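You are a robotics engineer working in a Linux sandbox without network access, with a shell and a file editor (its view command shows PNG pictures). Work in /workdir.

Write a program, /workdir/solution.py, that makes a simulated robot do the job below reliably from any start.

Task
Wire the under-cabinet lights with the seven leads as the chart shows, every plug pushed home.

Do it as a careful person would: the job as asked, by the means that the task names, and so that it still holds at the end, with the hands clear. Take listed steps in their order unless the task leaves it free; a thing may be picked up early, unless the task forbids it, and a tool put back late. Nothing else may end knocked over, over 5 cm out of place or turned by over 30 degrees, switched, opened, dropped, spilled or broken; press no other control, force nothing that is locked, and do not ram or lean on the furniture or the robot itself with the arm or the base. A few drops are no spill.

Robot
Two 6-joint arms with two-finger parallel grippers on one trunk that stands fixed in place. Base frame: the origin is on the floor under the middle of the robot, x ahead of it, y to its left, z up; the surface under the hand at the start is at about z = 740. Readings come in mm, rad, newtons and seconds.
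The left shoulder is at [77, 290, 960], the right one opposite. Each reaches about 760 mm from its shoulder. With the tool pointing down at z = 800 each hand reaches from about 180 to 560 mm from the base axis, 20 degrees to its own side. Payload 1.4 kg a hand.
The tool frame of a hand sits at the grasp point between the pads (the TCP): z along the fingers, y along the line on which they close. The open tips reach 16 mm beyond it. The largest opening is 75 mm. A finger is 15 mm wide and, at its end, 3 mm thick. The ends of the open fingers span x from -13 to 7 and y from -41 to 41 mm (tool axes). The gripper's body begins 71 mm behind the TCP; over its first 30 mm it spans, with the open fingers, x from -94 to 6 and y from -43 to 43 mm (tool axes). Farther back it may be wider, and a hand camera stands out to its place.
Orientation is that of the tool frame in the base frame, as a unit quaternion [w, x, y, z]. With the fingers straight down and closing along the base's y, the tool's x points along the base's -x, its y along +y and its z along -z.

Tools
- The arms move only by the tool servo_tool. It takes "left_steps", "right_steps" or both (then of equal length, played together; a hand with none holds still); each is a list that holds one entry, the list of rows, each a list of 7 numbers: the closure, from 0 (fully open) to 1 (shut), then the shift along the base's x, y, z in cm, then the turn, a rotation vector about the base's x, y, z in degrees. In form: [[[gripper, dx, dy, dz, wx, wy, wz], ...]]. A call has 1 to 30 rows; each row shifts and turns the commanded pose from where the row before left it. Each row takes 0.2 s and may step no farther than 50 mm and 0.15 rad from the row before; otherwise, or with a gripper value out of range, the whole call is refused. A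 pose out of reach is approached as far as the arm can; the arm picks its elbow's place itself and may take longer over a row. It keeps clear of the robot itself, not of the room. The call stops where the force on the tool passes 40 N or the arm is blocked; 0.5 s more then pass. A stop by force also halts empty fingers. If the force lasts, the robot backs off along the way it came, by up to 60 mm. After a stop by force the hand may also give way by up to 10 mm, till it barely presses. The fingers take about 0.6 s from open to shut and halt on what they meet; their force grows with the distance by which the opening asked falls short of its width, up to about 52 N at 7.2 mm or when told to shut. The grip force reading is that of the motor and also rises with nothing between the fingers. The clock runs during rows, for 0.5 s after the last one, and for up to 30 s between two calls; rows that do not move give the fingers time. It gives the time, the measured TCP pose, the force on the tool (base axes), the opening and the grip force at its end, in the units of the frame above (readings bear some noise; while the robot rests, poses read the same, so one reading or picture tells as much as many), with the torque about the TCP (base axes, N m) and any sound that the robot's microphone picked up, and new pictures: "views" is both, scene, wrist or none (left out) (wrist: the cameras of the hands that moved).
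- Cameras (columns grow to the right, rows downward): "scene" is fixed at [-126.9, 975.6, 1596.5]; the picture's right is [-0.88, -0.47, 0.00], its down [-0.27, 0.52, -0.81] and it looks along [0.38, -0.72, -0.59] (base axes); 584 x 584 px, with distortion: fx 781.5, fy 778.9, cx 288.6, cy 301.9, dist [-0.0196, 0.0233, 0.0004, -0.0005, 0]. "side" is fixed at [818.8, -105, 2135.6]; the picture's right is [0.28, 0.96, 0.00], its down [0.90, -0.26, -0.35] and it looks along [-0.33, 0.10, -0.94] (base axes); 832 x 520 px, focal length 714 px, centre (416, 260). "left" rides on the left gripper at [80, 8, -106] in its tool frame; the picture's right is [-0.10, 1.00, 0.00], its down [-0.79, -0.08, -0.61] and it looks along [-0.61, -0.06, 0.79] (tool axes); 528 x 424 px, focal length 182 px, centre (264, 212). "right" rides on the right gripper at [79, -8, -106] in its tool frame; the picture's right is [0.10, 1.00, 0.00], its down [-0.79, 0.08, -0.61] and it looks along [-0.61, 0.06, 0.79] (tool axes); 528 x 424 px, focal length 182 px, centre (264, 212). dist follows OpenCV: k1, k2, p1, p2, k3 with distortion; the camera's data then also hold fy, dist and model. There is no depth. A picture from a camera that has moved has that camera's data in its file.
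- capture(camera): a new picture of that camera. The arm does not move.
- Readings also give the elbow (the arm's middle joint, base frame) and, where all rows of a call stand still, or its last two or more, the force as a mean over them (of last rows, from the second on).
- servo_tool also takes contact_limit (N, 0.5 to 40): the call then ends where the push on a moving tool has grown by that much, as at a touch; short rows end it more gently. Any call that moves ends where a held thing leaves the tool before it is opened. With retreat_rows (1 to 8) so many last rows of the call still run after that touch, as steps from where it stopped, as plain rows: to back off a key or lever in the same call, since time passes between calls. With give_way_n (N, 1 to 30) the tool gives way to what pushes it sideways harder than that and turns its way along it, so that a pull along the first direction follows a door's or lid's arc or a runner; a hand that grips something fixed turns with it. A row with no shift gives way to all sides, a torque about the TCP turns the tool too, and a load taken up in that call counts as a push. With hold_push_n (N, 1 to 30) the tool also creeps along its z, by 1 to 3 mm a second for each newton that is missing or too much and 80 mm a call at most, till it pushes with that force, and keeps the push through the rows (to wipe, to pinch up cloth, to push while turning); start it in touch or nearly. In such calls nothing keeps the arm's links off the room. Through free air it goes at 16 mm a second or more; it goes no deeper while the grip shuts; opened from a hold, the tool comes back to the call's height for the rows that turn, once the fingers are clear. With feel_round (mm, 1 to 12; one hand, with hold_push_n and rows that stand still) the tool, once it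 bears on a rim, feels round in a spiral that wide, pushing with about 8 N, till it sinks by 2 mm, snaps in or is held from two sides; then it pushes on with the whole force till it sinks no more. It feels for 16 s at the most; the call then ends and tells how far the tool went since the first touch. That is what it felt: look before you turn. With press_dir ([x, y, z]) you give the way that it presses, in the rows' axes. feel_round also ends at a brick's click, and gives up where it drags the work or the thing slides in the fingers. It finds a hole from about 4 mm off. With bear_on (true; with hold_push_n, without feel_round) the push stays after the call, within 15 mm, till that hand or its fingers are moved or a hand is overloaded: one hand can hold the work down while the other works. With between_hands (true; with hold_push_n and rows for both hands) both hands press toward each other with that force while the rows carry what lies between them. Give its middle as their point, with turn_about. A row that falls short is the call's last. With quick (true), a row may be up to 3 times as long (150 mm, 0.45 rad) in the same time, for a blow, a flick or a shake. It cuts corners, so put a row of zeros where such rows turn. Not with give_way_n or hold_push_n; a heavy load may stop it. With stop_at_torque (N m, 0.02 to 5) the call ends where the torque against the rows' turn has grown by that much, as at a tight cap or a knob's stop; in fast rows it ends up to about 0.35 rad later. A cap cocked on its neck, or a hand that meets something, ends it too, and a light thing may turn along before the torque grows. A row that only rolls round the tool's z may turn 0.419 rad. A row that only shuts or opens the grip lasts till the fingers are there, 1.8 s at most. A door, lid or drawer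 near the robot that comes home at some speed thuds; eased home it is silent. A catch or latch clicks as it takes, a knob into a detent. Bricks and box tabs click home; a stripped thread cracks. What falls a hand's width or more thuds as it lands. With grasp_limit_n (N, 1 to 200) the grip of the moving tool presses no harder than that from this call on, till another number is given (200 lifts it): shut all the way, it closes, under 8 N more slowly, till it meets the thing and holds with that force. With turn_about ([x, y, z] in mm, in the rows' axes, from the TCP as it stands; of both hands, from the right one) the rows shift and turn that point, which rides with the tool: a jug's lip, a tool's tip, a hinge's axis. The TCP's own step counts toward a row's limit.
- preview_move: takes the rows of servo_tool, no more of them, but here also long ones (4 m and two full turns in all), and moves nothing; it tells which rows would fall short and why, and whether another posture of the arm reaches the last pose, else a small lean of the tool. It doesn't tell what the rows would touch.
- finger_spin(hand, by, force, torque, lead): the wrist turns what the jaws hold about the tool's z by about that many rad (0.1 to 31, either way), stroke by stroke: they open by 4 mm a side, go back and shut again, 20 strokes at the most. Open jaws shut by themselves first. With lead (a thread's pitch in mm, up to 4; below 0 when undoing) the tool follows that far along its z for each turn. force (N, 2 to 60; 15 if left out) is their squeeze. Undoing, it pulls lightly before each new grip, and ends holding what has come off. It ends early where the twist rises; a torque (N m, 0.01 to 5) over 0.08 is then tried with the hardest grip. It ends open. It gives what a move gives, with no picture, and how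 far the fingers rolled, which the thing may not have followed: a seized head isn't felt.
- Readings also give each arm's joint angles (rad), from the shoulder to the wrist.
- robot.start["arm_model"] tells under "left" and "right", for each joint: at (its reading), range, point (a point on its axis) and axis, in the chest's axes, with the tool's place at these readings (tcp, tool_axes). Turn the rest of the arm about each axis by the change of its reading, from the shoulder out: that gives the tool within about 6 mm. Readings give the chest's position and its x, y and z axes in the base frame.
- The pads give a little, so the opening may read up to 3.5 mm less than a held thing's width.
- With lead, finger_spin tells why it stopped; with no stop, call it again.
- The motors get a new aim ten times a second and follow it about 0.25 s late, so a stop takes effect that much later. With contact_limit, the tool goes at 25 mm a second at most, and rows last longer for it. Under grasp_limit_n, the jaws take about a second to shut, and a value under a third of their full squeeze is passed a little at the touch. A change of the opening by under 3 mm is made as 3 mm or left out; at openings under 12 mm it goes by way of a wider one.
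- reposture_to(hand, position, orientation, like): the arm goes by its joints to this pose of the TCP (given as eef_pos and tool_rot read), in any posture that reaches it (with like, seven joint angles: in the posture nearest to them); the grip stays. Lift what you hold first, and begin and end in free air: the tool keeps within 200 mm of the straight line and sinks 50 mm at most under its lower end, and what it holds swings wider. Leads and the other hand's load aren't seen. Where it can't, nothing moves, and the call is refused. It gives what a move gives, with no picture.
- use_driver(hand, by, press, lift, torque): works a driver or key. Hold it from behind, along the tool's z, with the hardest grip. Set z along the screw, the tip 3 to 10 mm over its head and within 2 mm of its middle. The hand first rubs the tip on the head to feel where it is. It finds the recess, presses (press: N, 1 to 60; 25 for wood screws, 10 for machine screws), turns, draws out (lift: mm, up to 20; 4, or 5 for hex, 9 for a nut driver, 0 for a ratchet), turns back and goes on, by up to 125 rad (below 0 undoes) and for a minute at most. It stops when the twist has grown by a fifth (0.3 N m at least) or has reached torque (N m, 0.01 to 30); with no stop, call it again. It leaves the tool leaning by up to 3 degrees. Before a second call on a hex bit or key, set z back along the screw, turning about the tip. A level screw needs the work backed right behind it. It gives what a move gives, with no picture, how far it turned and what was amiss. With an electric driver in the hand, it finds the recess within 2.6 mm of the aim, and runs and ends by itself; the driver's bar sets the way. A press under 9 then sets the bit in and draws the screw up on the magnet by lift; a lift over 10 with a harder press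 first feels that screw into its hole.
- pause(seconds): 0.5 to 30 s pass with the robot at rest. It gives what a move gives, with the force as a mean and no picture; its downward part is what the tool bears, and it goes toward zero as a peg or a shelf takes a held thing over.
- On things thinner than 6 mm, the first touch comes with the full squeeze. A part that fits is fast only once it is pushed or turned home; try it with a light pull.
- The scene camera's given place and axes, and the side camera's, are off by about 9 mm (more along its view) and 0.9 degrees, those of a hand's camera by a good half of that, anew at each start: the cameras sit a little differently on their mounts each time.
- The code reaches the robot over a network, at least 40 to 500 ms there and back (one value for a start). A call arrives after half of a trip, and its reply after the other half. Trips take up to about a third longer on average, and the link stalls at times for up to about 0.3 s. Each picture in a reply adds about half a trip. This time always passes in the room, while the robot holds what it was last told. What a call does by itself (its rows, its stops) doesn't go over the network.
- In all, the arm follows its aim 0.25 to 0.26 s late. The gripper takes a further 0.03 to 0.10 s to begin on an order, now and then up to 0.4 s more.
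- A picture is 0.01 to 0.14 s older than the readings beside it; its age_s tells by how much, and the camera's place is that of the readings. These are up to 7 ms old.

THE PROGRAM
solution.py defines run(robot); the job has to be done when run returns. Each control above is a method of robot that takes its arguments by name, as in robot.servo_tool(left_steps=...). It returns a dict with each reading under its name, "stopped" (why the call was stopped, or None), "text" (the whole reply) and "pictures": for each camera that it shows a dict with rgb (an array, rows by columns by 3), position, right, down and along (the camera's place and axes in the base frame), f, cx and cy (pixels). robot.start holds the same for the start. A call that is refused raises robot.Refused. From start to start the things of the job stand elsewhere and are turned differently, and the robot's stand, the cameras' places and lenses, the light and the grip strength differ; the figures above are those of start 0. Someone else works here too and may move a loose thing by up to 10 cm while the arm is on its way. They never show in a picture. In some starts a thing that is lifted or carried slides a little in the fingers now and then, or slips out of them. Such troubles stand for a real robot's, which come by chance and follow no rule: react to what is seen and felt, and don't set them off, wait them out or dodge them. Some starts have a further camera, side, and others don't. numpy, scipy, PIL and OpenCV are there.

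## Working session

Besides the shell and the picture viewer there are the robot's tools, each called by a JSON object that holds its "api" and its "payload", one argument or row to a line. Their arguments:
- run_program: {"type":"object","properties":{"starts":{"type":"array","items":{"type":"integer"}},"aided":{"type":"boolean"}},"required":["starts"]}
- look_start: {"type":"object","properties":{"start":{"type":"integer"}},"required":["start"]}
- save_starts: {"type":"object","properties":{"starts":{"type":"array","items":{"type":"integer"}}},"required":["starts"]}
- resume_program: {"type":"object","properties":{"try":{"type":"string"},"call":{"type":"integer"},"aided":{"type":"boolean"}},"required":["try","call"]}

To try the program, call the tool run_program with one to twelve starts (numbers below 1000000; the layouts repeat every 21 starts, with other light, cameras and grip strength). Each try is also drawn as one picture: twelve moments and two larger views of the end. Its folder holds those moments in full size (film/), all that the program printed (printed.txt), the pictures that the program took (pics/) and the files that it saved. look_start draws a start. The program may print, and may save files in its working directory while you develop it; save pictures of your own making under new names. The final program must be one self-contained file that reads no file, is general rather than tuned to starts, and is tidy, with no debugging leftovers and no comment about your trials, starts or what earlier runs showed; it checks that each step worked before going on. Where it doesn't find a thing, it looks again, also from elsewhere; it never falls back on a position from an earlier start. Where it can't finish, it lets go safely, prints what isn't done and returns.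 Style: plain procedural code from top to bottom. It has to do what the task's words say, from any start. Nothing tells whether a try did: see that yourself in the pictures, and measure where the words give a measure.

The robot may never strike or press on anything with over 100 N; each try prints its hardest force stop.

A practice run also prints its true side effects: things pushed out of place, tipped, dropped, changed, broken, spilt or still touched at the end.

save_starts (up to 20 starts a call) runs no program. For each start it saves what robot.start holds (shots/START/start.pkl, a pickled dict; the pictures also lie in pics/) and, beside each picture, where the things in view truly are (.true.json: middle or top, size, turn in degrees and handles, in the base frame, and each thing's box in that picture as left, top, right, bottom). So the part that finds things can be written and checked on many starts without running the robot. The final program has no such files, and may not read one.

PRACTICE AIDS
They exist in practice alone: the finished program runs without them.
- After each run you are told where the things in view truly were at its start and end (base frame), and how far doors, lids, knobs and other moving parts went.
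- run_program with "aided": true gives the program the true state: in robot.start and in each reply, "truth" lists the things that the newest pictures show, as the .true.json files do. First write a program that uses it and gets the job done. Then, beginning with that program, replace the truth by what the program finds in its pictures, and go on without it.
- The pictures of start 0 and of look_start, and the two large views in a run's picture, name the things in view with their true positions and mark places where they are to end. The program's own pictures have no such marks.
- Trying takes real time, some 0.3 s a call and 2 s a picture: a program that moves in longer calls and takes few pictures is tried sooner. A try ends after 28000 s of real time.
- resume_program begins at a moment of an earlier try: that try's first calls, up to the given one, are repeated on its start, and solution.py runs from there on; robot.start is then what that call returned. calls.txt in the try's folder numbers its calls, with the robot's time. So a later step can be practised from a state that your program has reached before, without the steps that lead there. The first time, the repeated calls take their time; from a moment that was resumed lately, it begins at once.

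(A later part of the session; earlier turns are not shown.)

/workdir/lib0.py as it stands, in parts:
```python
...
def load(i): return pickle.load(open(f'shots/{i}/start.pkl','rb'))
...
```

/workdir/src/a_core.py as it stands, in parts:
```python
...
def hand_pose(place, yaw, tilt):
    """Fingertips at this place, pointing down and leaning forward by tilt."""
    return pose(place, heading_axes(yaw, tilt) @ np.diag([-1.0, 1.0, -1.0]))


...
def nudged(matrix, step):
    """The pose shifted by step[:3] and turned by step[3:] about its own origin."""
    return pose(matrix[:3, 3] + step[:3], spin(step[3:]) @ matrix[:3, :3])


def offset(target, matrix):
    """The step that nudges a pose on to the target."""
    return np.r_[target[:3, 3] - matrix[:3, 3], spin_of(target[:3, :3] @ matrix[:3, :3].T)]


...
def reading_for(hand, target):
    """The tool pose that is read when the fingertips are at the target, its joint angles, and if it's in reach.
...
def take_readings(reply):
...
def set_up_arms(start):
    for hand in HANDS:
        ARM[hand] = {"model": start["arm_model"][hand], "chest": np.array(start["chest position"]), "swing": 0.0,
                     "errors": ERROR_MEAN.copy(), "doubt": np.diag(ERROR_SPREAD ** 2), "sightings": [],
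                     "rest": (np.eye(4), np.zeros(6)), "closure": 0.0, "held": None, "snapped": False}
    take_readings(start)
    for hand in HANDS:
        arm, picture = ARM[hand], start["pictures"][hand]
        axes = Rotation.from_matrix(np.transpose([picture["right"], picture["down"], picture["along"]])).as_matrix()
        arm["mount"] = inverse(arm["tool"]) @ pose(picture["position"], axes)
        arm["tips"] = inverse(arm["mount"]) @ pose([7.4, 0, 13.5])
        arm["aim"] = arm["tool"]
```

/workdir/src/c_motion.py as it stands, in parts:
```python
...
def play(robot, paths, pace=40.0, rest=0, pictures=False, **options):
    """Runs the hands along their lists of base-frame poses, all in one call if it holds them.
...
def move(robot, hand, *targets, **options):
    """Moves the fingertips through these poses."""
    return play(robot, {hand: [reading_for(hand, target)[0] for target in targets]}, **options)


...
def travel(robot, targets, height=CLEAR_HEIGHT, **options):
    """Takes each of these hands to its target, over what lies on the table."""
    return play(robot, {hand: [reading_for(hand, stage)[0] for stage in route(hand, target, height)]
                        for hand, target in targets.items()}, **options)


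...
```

```bash
cd /workdir; python - <<'EOF'
import cv2,numpy as np,glob,json
from scipy.spatial.transform import Rotation as R
fs=sorted(glob.glob('runs/030_start34/pics/*_right.json'),key=lambda f:int(f.split('/')[-1].split('_')[0]))
J=[(f,json.load(open(f))) for f in fs]
M=lambda j:R.from_matrix(np.transpose([j['right'],j['down'],j['along']]))
for (a,ja),(b,jb),(c,jc) in zip(J,J[1:],J[2:]):
    if np.linalg.norm(np.subtract(jb['position'],jc['position']))<40:
        A,B=[cv2.imread(f[:-4]+'png',0)[20:180,100:428].astype(np.float32) for f in (b,c)]
        sh,_=cv2.phaseCorrelate(A,B,cv2.createHanningWindow(A.shape[::-1],cv2.CV_32F))
        print(b[-15:-11],np.round(jb['position']),np.round(jb['along'],2),'read',np.round(np.subtract(jc['position'],jb['position'])),np.round((M(jc)*M(jb).inv()).as_rotvec(degrees=True),1),'px',np.round(sh),'came',np.round(np.subtract(jb['position'],ja['position'])),np.round((M(jb)*M(ja).inv()).as_rotvec(degrees=True)))
EOF
```

```text
/050 [ 399. -565.  933.] [ 0.61 -0.01 -0.79] read [ 1. -0.  2.] [-0.3 -0.6  0. ] px [ 20. -36.] came [ 29. -99. -10.] [-4.  4. -1.]
/105 [368. -27. 936.] [ 0.57  0.18 -0.8 ] read [1. 0. 1.] [ 0.2 -0.4 -0. ] px [ -7. -13.] came [ 84. 421. -71.] [8. 7. 1.]
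/115 [ 368. -650.  958.] [ 0.78  0.03 -0.62] read [ 1. -1.  1.] [-0.4 -0.5  0. ] px [ 23. -36.] came [  4. -87.  10.] [ -1. -10.   0.]
/118 [ 345. -348.  839.] [ 0.98  0.02 -0.21] read [-3.  0. -2.] [0.  0.5 0. ] px [ 5. 27.] came [ -25.  302. -120.] [  3. -26.  -2.]
/137 [ 428. -586.  935.] [ 0.75 -0.09 -0.65] read [ -9.   5. -31.] [2.7 7.6 1. ] px [ 42. -60.] came [160.  74.  -9.] [ -9. -29.   2.]
/223 [ 383. -660.  962.] [ 0.84  0.02 -0.54] read [ -3.   2. -38.] [ 2.7  3.4 -0. ] px [-7. 28.] came [104. -94.  17.] [ -4. -34.   3.]
/295 [ 351. -666.  944.] [ 0.7  -0.02 -0.71] read [ 2. -2. -5.] [-0.4 -0.4  0. ] px [23. -9.] came [ 85. -96.   4.] [ -4. -24.   2.]
/320 [395. -25. 954.] [ 0.78  0.14 -0.61] read [1. 1. 2.] [ 0.3 -0.4 -0. ] px [-11. -29.] came [ 86. 311. 118.] [ 4. 26.  1.]
/328 [ 352. -641.  946.] [ 0.66  0.03 -0.75] read [ 1. -1.  1.] [-0.3 -0.4  0. ] px [  9. -11.] came [-15. -68.  -4.] [-1. -0. -0.]
/361 [ 418. -583.  931.] [ 0.71 -0.06 -0.7 ] read [  0. -15. -23.] [-0.5  4.   5.2] px [ 77. -79.] came [  52. -144.  -14.] [-8. -3. -1.]
/393 [ 360. -656.  958.] [ 0.78  0.04 -0.63] read [ 3. -3.  1.] [-0.9 -1.1  0. ] px [ 28. -37.] came [ 91. -99.  11.] [ -1. -30.   2.]
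/431 [ 350. -652.  941.] [ 0.62 -0.06 -0.78] read [ 3. -2. -4.] [-0.8 -0.9  0. ] px [ 32. -31.] came [  69. -206.  -59.] [-8.  3. -2.]
/434 [ 355. -565.  939.] [ 0.65  0.05 -0.76] read [-1.  1. -2.] [ 0.2  0.4 -0. ] px [-27.  46.] came [ 2. 89.  2.] [ 8. -1.  1.]
/491 [ 372. -654.  948.] [ 0.74 -0.03 -0.67] read [ 10.  -8. -22.] [-2.  -2.6  0. ] px [ 2. 13.] came [  92. -207.  -55.] [-7. -6. -0.]
/494 [ 280. -573.  935.] [ 0.33  0.05 -0.94] read [0. 0. 1.] [-0.6 -0.8  0. ] px [-22.  30.] came [-102.   88.    8.] [ 9. 31. -2.]
/576 [ 357. -654.  954.] [ 0.78  0.03 -0.62] read [ 1. -1.  2.] [-0.3 -0.3  0. ] px [ 10. -15.] came [  73. -209.  -49.] [ -3. -10.   0.]
```

```bash
cd /workdir; cat > solution.py <<'EOF'
import sys; sys.path.insert(0,'/workdir')
from dev import *
def run(robot):
    a,tk,nd,leads=pickle.load(open('/workdir/runs/030_start34/state104.pkl','rb')); ARM.update(a); TAKEN.update(tk)
    h='right'; A=ARM[h]
    def lag(r): return f"{np.round(offset(A['aim'],A['tool'])[:3]).astype(int).tolist()}F{np.linalg.norm(r['right_contact_force']):.0f}"+'!'*bool(r.get('stopped'))
    near=hand_pose([-198,-500,110],0,-10)
    travel(robot,{h:near},pace=20)
    for x,z,tilt,pace in [(-58,110,0,40),(-58,110,0,15),(-58,110,15,40),(-58,110,30,40),(-90,110,0,40),(-90,110,-8,40),(-120,110,0,40),(-20,110,30,40),(10,130,40,40)]:
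        T=hand_pose([x,-449,z],0,tilt); tool,q,ok=reading_for(h,T)
        r=play(robot,{h:[tool]},pace=pace); out=[lag(r)]
        for k in range(3):
            r=robot.pause(seconds=.5); take_readings(r); out.append(lag(r))
            if r['stopped']: take_readings(robot.pause(seconds=1.5)); A['aim']=A['tool']; break
        r=move(robot,h,near,pace=pace); out.append('back '+lag(r)); take_readings(robot.pause(seconds=1.5)); A['aim']=nudged(A['aim'],offset(A['tool'],A['aim'])*(np.linalg.norm(offset(A['tool'],A['aim'])[:3])>8)); move(robot,h,near,pace=10)
        print(x,tilt,pace,ok,np.round(q[1:4],2),*out)
EOF
```

```text
(no output)
```

{"api": "resume_program", "payload": {
  "try": "030_start34",
  "call": 104
}}

```text
start 34: the program ran to its end; ended at 386 s after 64 calls; force stops 0; side effects: none; picture: runs/032_start34/film.png
truly, at the start (base frame, mm): white lead middle [297.0, 243.0, 743.0]; white plug middle [391.0, 289.0, 747.0], turned -80.0 degrees; white plug middle [400.0, 230.0, 747.0], turned -80.0 degrees; white lead middle [238.0, 79.0, 743.0]; white plug middle [336.0, 119.0, 747.0], turned -85.0 degrees; white plug middle [342.0, 59.0, 747.0], turned -85.0 degrees; blue lead middle [343.0, -19.0, 743.0]; blue plug middle [452.0, -7.0, 747.0], turned -100.0 degrees; blue plug middle [442.0, -67.0, 747.0], turned -100.0 degrees; white lead middle [347.0, -148.0, 743.0]; white plug middle [449.0, -123.0, 747.0], turned -93.0 degrees; white plug middle [446.0, -183.0, 747.0], turned -93.0 degrees; white lead middle [284.0, -259.0, 743.0]; white plug middle [377.0, -208.0, 747.0], turned -78.0 degrees; white plug middle [389.0, -267.0, 747.0], turned -78.0 degrees; black lead middle [366.0, -364.0, 743.0]
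truly, at the end (base frame, mm): white lead middle [297.0, 243.0, 743.0]; white plug middle [391.0, 289.0, 747.0], turned -80.0 degrees; white plug middle [400.0, 230.0, 747.0], turned -80.0 degrees; white lead middle [293.0, 372.0, 743.0]; white plug middle [374.0, 419.0, 747.0], turned -84.0 degrees; white plug middle [411.0, 355.0, 747.0], turned -89.0 degrees; blue lead middle [343.0, -19.0, 743.0]; blue plug middle [452.0, -7.0, 747.0], turned -100.0 degrees; blue plug middle [442.0, -67.0, 747.0], turned -100.0 degrees; white lead middle [347.0, -148.0, 743.0]; white plug middle [449.0, -123.0, 747.0], turned -93.0 degrees; white plug middle [446.0, -183.0, 747.0], turned -93.0 degrees; white lead middle [284.0, -259.0, 743.0]; white plug middle [377.0, -208.0, 747.0], turned -78.0 degrees; white plug middle [389.0, -267.0, 747.0], turned -78.0 degrees; black lead middle [289.0, -614.0, 743.0]
-58 0 40 True [0.95 0.88 1.21] [4, -1, 2]F4 [6, -2, 1]F3 [5, -2, 1]F4 [5, -2, 1]F3 back [1, 0, 1]F2
-58 0 15 True [0.95 0.88 1.21] [2, 3, 0]F3 [2, 3, 0]F3 [2, 3, 0]F2 [2, 3, 0]F2 back [2, 1, 2]F3
-58 15 40 True [0.67 1.36 0.8 ] [2, 2, 1]F4 [3, 2, 1]F1 [3, 2, 1]F2 [3, 2, 1]F2 back [2, 0, 0]F3
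-58 30 40 True [0.47 1.71 0.43] [4, 2, 3]F3 [4, 2, 3]F1 [4, 2, 3]F1 [4, 2, 3]F1 back [1, 0, 0]F3
-90 0 40 True [0.8  1.15 1.09] [3, 3, 0]F1 [3, 3, 0]F2 [3, 3, 0]F1 [3, 3, 0]F1 back [1, 2, 4]F1
-90 -8 40 True [0.96 0.89 1.31] [4, 2, 5]F1 [4, 0, 6]F2 [4, 0, 6]F2 [4, 0, 6]F1 back [2, 2, 3]F3
-120 0 40 True [0.69 1.34 1.01] [4, 2, 2]F2 [4, 2, 2]F1 [4, 2, 2]F1 [4, 2, 2]F1 back [1, 0, -1]F3
-20 30 40 True [0.58 1.54 0.47] [4, 4, 3]F2 [3, 3, 3]F1 [3, 3, 3]F1 [3, 3, 3]F2 back [2, 4, -3]F3
10 40 40 True [0.54 1.59 0.3 ] [0, 5, 3]F3 [-1, 4, 3]F2 [-1, 4, 3]F2 [-1, 4, 3]F1 back [-1, 0, 0]F1
```

```bash
cd /workdir && ls && wc -l src/* && cat build.py && cat stub.py
```

```text
__pycache__
bfit.pkl
bfit.py
bfit2.pkl
bias.py
build.py
dev.py
ed.py
exp.py
exp2.py
fn.sh
kfit.py
kfit2.py
kin.py
lg.sh
lib0.py
mont.py
pfit.py
pics
ps.py
pu.py
runs
sc.py
sfm.py
shots
sm.py
solution.py
src
src_023
src_029
start0
stub.py
t1.py
t10.py
t11.py
t12.py
t13.py
t14.py
t15.py
t16.py
t17.py
t18.py
t19.py
t2.py
t20.py
t21.py
t22.py
t23.py
t24.py
t3.py
t4.py
t5.py
t6.py
t7.py
t8.py
t9.py
trace_.py
v
  244 src/a_core.py
  266 src/b_batten.py
  142 src/c_motion.py
  364 src/d_leads.py
  298 src/e_handling.py
  384 src/f_plan.py
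 1698 total
import glob,sys
def text(upto='z'): return ''.join(open(f).read() for f in sorted(glob.glob('/workdir/src/*.py')) if f.split('/')[-1][0]<=upto)
def module(upto='z'):
    import types; m=types.ModuleType('sol'); src=text(upto); open('/tmp/sol_dev.py','w').write(src); exec(compile(src,'/tmp/sol_dev.py','exec'),m.__dict__); return m
import sys; sys.path.insert(0,'/workdir')
import trace_ as T
def run(robot): T.go(robot,limit=32)
```

```bash
cd /workdir && cat src/a_core.py src/c_motion.py
```

```text
"""Wires the under-cabinet lights as the chart shows.

All places are in the batten's frame, in mm: x = 0 on the faces that bear the sockets,
y = 0 at the middle of the hub, z = 0 on the table. Poses are 4 x 4 matrices.
"""
from collections import Counter

import cv2
import numpy as np
from scipy.spatial.transform import Rotation

HANDS = ("left", "right")
SIDE = {"left": 1.0, "right": -1.0}
ARM = {}

# The units on the batten: middle (y), half width, colour.
UNITS = [(354.9, 38.3, "light"), (258.0, 38.3, "light"), (152.1, 53.7, "driver"), (0.0, 83.0, "hub"),
         (-147.0, 33.4, "switch"), (-251.0, 38.3, "light"), (-347.8, 38.3, "light"), (-444.6, 38.3, "light")]
SOCKETS = {"1 IN": 374.9, "1 OUT": 334.9, "2 IN": 278.0, "2 OUT": 238.0, "driver DC": 152.1,
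           "hub A": 60.0, "hub DC": 20.0, "hub SWITCH": -20.0, "hub B": -60.0, "touch switch": -147.0,
           "3 IN": -231.0, "3 OUT": -271.0, "4 IN": -327.8, "4 OUT": -367.8, "5 IN": -424.6, "5 OUT": -464.6}
SOCKET_Z = 41.0
# The chart: a lead's colour, its socket on the left and its socket on the right.
JOINS = [("white", "1 IN", "2 OUT"), ("white", "2 IN", "hub A"), ("black", "driver DC", "hub DC"),
         ("blue", "hub SWITCH", "touch switch"), ("white", "hub B", "3 IN"), ("white", "3 OUT", "4 IN"),
         ("white", "4 OUT", "5 IN")]
TINT = {"light": (200, 198, 192), "hub": (135, 137, 140), "driver": (58, 56, 54), "switch": (50, 100, 175),
        "batten": (115, 85, 55), "table": (205, 190, 160), "label": (230, 230, 230),
        "steel": (160, 158, 150), "lens": (225, 222, 200)}
FOCAL = 181.8
CENTRE = np.array([263.5, 211.5])
CORNER = np.array([527, 423])
FINGER_END = 2.5


# ---------------------------------------------------------------- poses

def pose(place=(0, 0, 0), axes=None):
    matrix = np.eye(4)
    matrix[:3, 3] = place
    if axes is not None:
        matrix[:3, :3] = axes
    return matrix


def spin(vector):
    return cv2.Rodrigues(np.asarray(vector, float))[0]


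def spin_of(axes):
    return Rotation.from_matrix(axes).as_rotvec()


def heading_axes(yaw, pitch=0.0, roll=0.0):
    """Axes whose x is turned by yaw and raised by pitch (degrees)."""
    return Rotation.from_euler("ZYX", [yaw, -pitch, roll], degrees=True).as_matrix()


def hand_pose(place, yaw, tilt):
    """Fingertips at this place, pointing down and leaning forward by tilt."""
    return pose(place, heading_axes(yaw, tilt) @ np.diag([-1.0, 1.0, -1.0]))


def inverse(matrix):
    return pose(-matrix[:3, 3] @ matrix[:3, :3], matrix[:3, :3].T)


def carry_points(matrix, points):
    return np.asarray(points, float) @ matrix[:3, :3].T + matrix[:3, 3]


def nudged(matrix, step):
    """The pose shifted by step[:3] and turned by step[3:] about its own origin."""
    return pose(matrix[:3, 3] + step[:3], spin(step[3:]) @ matrix[:3, :3])


def offset(target, matrix):
    """The step that nudges a pose on to the target."""
    return np.r_[target[:3, 3] - matrix[:3, 3], spin_of(target[:3, :3] @ matrix[:3, :3].T)]


def yaw_of(vector):
    return np.degrees(np.arctan2(vector[1], vector[0]))


def wrap(degrees):
    return (degrees + 180.0) % 360.0 - 180.0


def unit(vectors):
    return vectors / (np.linalg.norm(vectors, axis=-1, keepdims=True) + 1e-9)


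def cross_matrix(v):
    return np.array([[0, -v[2], v[1]], [v[2], 0, -v[0]], [-v[1], v[0], 0]])


# ---------------------------------------------------------------- the arms

JOINTS = [0, 1, 3, 4, 5, 6]
# What sets a true camera pose apart from the read one: the place of the arm's base (6), the camera's
# seat (6), the joints' zeros (6), their sag under load (4) and the play of the first joint (1).
ERROR_MEAN = np.r_[-510, 0, -742, 0, -0.015, 0, np.zeros(12), np.radians([0.05, 0.03, 0.33, 0.85, -0.1])]
ERROR_SPREAD = np.r_[200, 200, 10, 0.008, 0.012, 0.02, [5] * 3, [0.007] * 3,
                     np.radians([0.7, 0.7, 0.7, 2, 2, 4]), np.radians([0.04, 0.06, 0.15, 0.4, 0.05])]
UNMODELLED = np.diag([0.7 ** 2] * 3 + [0.0025 ** 2] * 3)


def chain(hand, angles):
    """Joint axes, points on them and the tool's pose in the base frame."""
    model = ARM[hand]["model"]
    frame, axes, points = pose(ARM[hand]["chest"]), [], []
    for joint, angle in zip(JOINTS, angles):
        axis, point = unit(np.array(model["axis"][joint])), np.array(model["point"][joint])
        axes.append(frame[:3, :3] @ axis)
        points.append(carry_points(frame, point))
        turn = spin(axis * (angle - model["at"][joint]))
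        frame = frame @ pose(point - turn @ point, turn)
    tool = pose(model["tcp"], Rotation.from_matrix(np.transpose(model["tool_axes"])).as_matrix())
    return np.array(axes), np.array(points), frame @ tool


def joints_for(hand, tool, angles=None):
    """Joint angles that come nearest to a pose in the base frame, and whether they reach it with some room to spare."""
    limits = np.array(ARM[hand]["model"]["range"])[JOINTS]
    low, high = limits[:, 0] + 0.04, limits[:, 1] - 0.04
    low[2] = 0.55
    if angles is None:
        angles = [-SIDE[hand] * np.arctan2(tool[1, 3] - 300 * SIDE[hand], tool[0, 3] - 60), 0.6, 1.6, 0.6, 1.57, 0]
    angles = np.array(angles, float)
    scale = np.array([1, 1, 1, 70, 70, 70.0])
    for _ in range(25):
        axes, points, now = chain(hand, angles)
        miss = offset(tool, now) * scale
        slope = np.c_[np.cross(axes, now[:3, 3] - points), axes].T * scale[:, None]
        pull = slope.T @ miss
        slope[:, ((angles <= low) & (pull < 0)) | ((angles >= high) & (pull > 0))] = 0
        step = np.linalg.solve(slope.T @ slope + 4 * np.eye(6), slope.T @ miss)
        angles = np.clip(angles + step / max(1.0, 2 * np.abs(step).max()), low, high)
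        if np.abs(step).max() < 3e-4:
            break
    return angles, np.linalg.norm(miss) < 0.3


def posture(hand, angles, tool, swing):
    """All that the error model needs to know of a posture."""
    axes, points, _ = chain(hand, angles)
    masses = [(1, 0.9, (points[1] + points[2]) / 2), (2, 1.0, (points[2] + points[3]) / 2),
              (3, 0.45, (points[3] + points[4]) / 2), (4, 0.4, points[5]), (5, 0.6, points[5] + 50 * tool[:3, 2])]
    bend = np.c_[np.eye(6), np.zeros((6, 5))]
    for joint in range(1, 5):
        lever = sum(mass * (place - points[joint]) for link, mass, place in masses if link >= joint) / 1000
        bend[joint, 5 + joint] = 9.81 * (axes[joint][1] * lever[0] - axes[joint][0] * lever[1])
    bend[0, 10] = swing
    return {"axes": axes, "points": points, "bend": bend, "tool": tool}


def true_camera(hand, state):
    """The camera's pose in the batten's frame, and its slope with respect to the arm's errors."""
    errors = ARM[hand]["errors"]
    base = nudged(np.eye(4), errors[:6])
    frame = base
    for axis, point, angle in zip(state["axes"], state["points"], state["bend"] @ errors[12:]):
        turn = spin(axis * angle)
        frame = frame @ pose(point - turn @ point, turn)
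    camera = frame @ state["tool"] @ ARM[hand]["mount"] @ nudged(np.eye(4), errors[6:12])
    axes, points = state["axes"] @ base[:3, :3].T, carry_points(base, state["points"])
    slope = np.zeros((6, len(errors)))
    slope[:, :6] = np.eye(6)
    slope[:3, 3:6] = -cross_matrix(camera[:3, 3] - base[:3, 3])
    slope[:3, 6:9] = slope[3:, 9:12] = camera[:3, :3]
    slope[:, 12:] = np.c_[np.cross(axes, camera[:3, 3] - points), axes].T @ state["bend"]
    return camera, slope


def calibrate(hand):
    """Fits the arm's errors to the sightings of the batten so far; those that fit badly count less."""
    arm = ARM[hand]
    for _ in range(2 if len(arm["sightings"]) > 6 else 4):
        weight = np.diag(ERROR_SPREAD ** -2.0)
        pull = weight @ (ERROR_MEAN - arm["errors"])
        for state, seen, spread in arm["sightings"][:12] + arm["sightings"][12:][-50:]:
            camera, slope = true_camera(hand, state)
            miss, trust = offset(seen, camera), np.linalg.inv(spread + UNMODELLED)
            if len(arm["sightings"]) > 4:
                trust = trust / (1 + miss @ trust @ miss / 40)
            weight += slope.T @ trust @ slope
            pull += slope.T @ trust @ miss
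        arm["doubt"] = np.linalg.inv(weight)
        arm["errors"] = arm["errors"] + arm["doubt"] @ pull


def camera_at(hand, state):
    """The modelled camera pose, set right by the latest sighting if that was near by."""
    camera = true_camera(hand, state)[0]
    near, rest = ARM[hand]["rest"]
    apart = offset(camera, near) / [90, 90, 90, 0.4, 0.4, 0.4]
    return camera @ nudged(np.eye(4), rest * np.exp(-apart @ apart))


def tips(hand):
    """Where the fingertips truly are."""
    return camera_at(hand, ARM[hand]["state"]) @ ARM[hand]["tips"]


def reading_for(hand, target):
    """The tool pose that is read when the fingertips are at the target, its joint angles, and if it's in reach.
    If it isn't, they are those of the nearest pose that is."""
    arm = ARM[hand]
    base = nudged(np.eye(4), arm["errors"][:6])
    tool, angles = inverse(base) @ target @ inverse(arm["mount"] @ arm["tips"]), None
    for _ in range(3):
        angles, within = joints_for(hand, tool, angles)
        swing = np.sign(angles[0] - arm["angles"][0]) if abs(angles[0] - arm["angles"][0]) > 0.006 else arm["swing"]
        tool = tool @ inverse(camera_at(hand, posture(hand, angles, tool, swing)) @ arm["tips"]) @ target
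    return tool if within else chain(hand, angles)[2], angles, within


def take_readings(reply):
    for hand in HANDS:
        arm = ARM[hand]
        w, x, y, z = reply[hand + "_tool_rot"]
        arm["tool"] = pose(reply[hand + "_eef_pos"], Rotation.from_quat([x, y, z, w]).as_matrix())
        angles = np.array(reply[hand + "_joint angles"])[JOINTS]
        if abs(angles[0] - arm.get("angles", angles)[0]) > 0.005:
            arm["swing"] = np.sign(angles[0] - arm["angles"][0])
        arm["angles"] = angles
        arm["state"] = posture(hand, angles, arm["tool"], arm["swing"])
        arm["gap"] = reply[hand + "_finger_gap"]
        arm["snapped"] |= "snap" in reply.get("text", "").partition("heard")[2]


def set_up_arms(start):
    for hand in HANDS:
        ARM[hand] = {"model": start["arm_model"][hand], "chest": np.array(start["chest position"]), "swing": 0.0,
                     "errors": ERROR_MEAN.copy(), "doubt": np.diag(ERROR_SPREAD ** 2), "sightings": [],
                     "rest": (np.eye(4), np.zeros(6)), "closure": 0.0, "held": None, "snapped": False}
    take_readings(start)
    for hand in HANDS:
        arm, picture = ARM[hand], start["pictures"][hand]
        axes = Rotation.from_matrix(np.transpose([picture["right"], picture["down"], picture["along"]])).as_matrix()
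        arm["mount"] = inverse(arm["tool"]) @ pose(picture["position"], axes)
        arm["tips"] = inverse(arm["mount"]) @ pose([7.4, 0, 13.5])
        arm["aim"] = arm["tool"]


# ---------------------------------------------------------------- moving and looking

CLEAR_HEIGHT = 75.0
MOST_LAG = 24.0


def play(robot, paths, pace=40.0, rest=0, pictures=False, **options):
    """Runs the hands along their lists of base-frame poses, all in one call if it holds them.
    Pictures are taken once the hands have come to rest."""
    rows = {}
    for hand, path in paths.items():
        arm, rows[hand] = ARM[hand], []
        for aim in path:
            step = offset(aim, arm["aim"])
            count = int(np.ceil(max(np.linalg.norm(step[:3]) / pace, np.linalg.norm(step[3:]) / 0.13, 0.1)))
            rows[hand] += [[arm["closure"], *step[:3] / count / 10, *np.degrees(step[3:]) / count]] * count
            arm["aim"] = aim
    length = max(map(len, rows.values())) + rest + 4 * pictures
    for hand in rows:
        rows[hand] += [[ARM[hand]["closure"], 0, 0, 0, 0, 0, 0]] * (length - len(rows[hand]))
    for first in range(0, length, 30):
        steps = {hand + "_steps": [np.array(rows[hand][first:first + 30], float).tolist()] for hand in rows}
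        if pictures and first + 30 >= length:
            steps["views"] = "wrist"
        reply = robot.servo_tool(**steps, **options)
        take_readings(reply)
        reply = dict(reply, stopped=reply["stopped"] or "out of reach" in reply["text"])
        if reply["stopped"]:
            take_readings(robot.pause(seconds=1.0))
            for hand in rows:
                ARM[hand]["aim"] = ARM[hand]["tool"]
            break
    lag = max(np.linalg.norm(offset(ARM[hand]["aim"], ARM[hand]["tool"])[:3]) for hand in rows)
    return dict(reply, arrived=not reply["stopped"] and lag < MOST_LAG)


def move(robot, hand, *targets, **options):
    """Moves the fingertips through these poses."""
    return play(robot, {hand: [reading_for(hand, target)[0] for target in targets]}, **options)


def settle(robot, hand, target, within, tries=2):
    """Steers out what the joints' friction leaves of a move; gives the distance that remains."""
    arm = ARM[hand]
    for _ in range(tries):
        miss = offset(reading_for(hand, target)[0], arm["tool"])
        if np.linalg.norm(miss[:3]) < within and np.linalg.norm(miss[3:]) < 0.012:
            break
        if not play(robot, {hand: [nudged(arm["aim"], miss)]})["arrived"]:
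            break
    return np.linalg.norm(offset(target, tips(hand))[:3])


def creep(robot, hand, targets, **options):
    """Goes on through poses that lie in a line, a call each. While no joint turns back, friction holds
    the hand behind its aim by much the same amount, which is learned on the way and added.
    Gives up where something else holds the hand back."""
    arm, lags = ARM[hand], []
    for target in targets:
        lags.append(offset(arm["aim"], arm["tool"]))
        if np.linalg.norm((lags[-1] - lags[0])[:3]) > 7:
            return False
        if play(robot, {hand: [nudged(reading_for(hand, target)[0], np.mean(lags[-3:], 0))]}, **options)["stopped"]:
            return False
    return True


def set_gap(hand, gap):
    ARM[hand]["closure"] = float(np.clip(1 - gap / 75.0, 0, 1))


def view_from(robot, hand, reply=None):
    if reply is None or reply["stopped"] or hand not in (reply.get("pictures") or {}):
        play(robot, {hand: [ARM[hand]["aim"]]}, rest=1)
        reply = robot.capture(camera=hand)
    return new_view(hand, reply["pictures"][hand])


def look(robot, hand, reply, held=None):
    """The reply's view from this hand; it is taken again if the batten in it isn't where it should be.
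    What a held plug covers is left out."""
    for source in (reply, None):
        view = view_from(robot, hand, source)
        if held is not None:
            corners = project(inverse(ARM[hand]["tips"]), carry_points(held, CORE * [1.4, 1.7, 1.7]))
            cv2.fillConvexPoly(view["clear"], cv2.convexHull(np.rint(corners).astype(np.int32)), 0)
        place_view(view)
        if not view["doubtful"]:
            break
    return view


def from_base(hand, place):
    return carry_points(nudged(np.eye(4), ARM[hand]["errors"][:6]), place)


def shifted(matrix, x=0.0, y=0.0, z=0.0):
    return pose([x, y, z]) @ matrix


def yaw_and_tilt(hand, target):
    """The yaw of a fingertip pose, counted without a jump within the wrist's range, and its tilt."""
    straight = yaw_of(target[:3, 3] - from_base(hand, [60, 300 * SIDE[hand], 0]))
    yaw = straight + wrap(yaw_of(target[:3, 1]) - 90 - straight)
    return yaw, np.degrees(np.arctan2(target[:3, 2] @ heading_axes(yaw)[:, 0], -target[2, 2]))


def route(hand, target, height=CLEAR_HEIGHT):
    """Fingertip poses that lead up, across and down to the target."""
    now = tips(hand)
    first, last = (np.r_[matrix[:3, 3], yaw_and_tilt(hand, matrix)] for matrix in (now, target))
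    if np.linalg.norm((last - first)[[0, 1, 3]]) < 25:
        return [target]
    first[2], last[2] = max(first[2], height), max(last[2], height)
    count = int(np.ceil(max(np.linalg.norm((last - first)[:3]) / 160, abs(last[3] - first[3]) / 45)))
    path = [hand_pose(stage[:3], *stage[3:]) for stage in np.linspace(first, last, count + 1)]
    return path[int(now[2, 3] > height - 10):len(path) - int(target[2, 3] >= height)] + [target]


def travel(robot, targets, height=CLEAR_HEIGHT, **options):
    """Takes each of these hands to its target, over what lies on the table."""
    return play(robot, {hand: [reading_for(hand, stage)[0] for stage in route(hand, target, height)]
                        for hand, target in targets.items()}, **options)


def parking(hand):
    return hand_pose([*from_base(hand, [330, 430 * SIDE[hand], 0])[:2], 150], 0, 0)


def reachable(hand, target):
    """Whether the hand gets to this pose and to just above it, clear of the batten."""
    if np.linalg.norm(target[:2, 3] - from_base(hand, [60, 300 * SIDE[hand], 0])[:2]) > 650:
        return False
    camera = (target @ inverse(ARM[hand]["tips"]))[:3, 3]
    ends = [(-12, 15, 3), (0, 16, 0)], [(-98, 28, -78), (0, 42, -80)]
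    outline = np.linspace(*ends, 12).reshape(-1, 3)
    gripper = carry_points(target, np.vstack([outline, outline * [1, -1, 1]]))
    if (camera[0] > -70 and camera[2] < 95) or camera[2] < 42 or np.any((gripper[:, 0] > -1) & (gripper[:, 2] < 64)):
        return False
    return reading_for(hand, target)[2] and reading_for(hand, shifted(target, z=35))[2]
```

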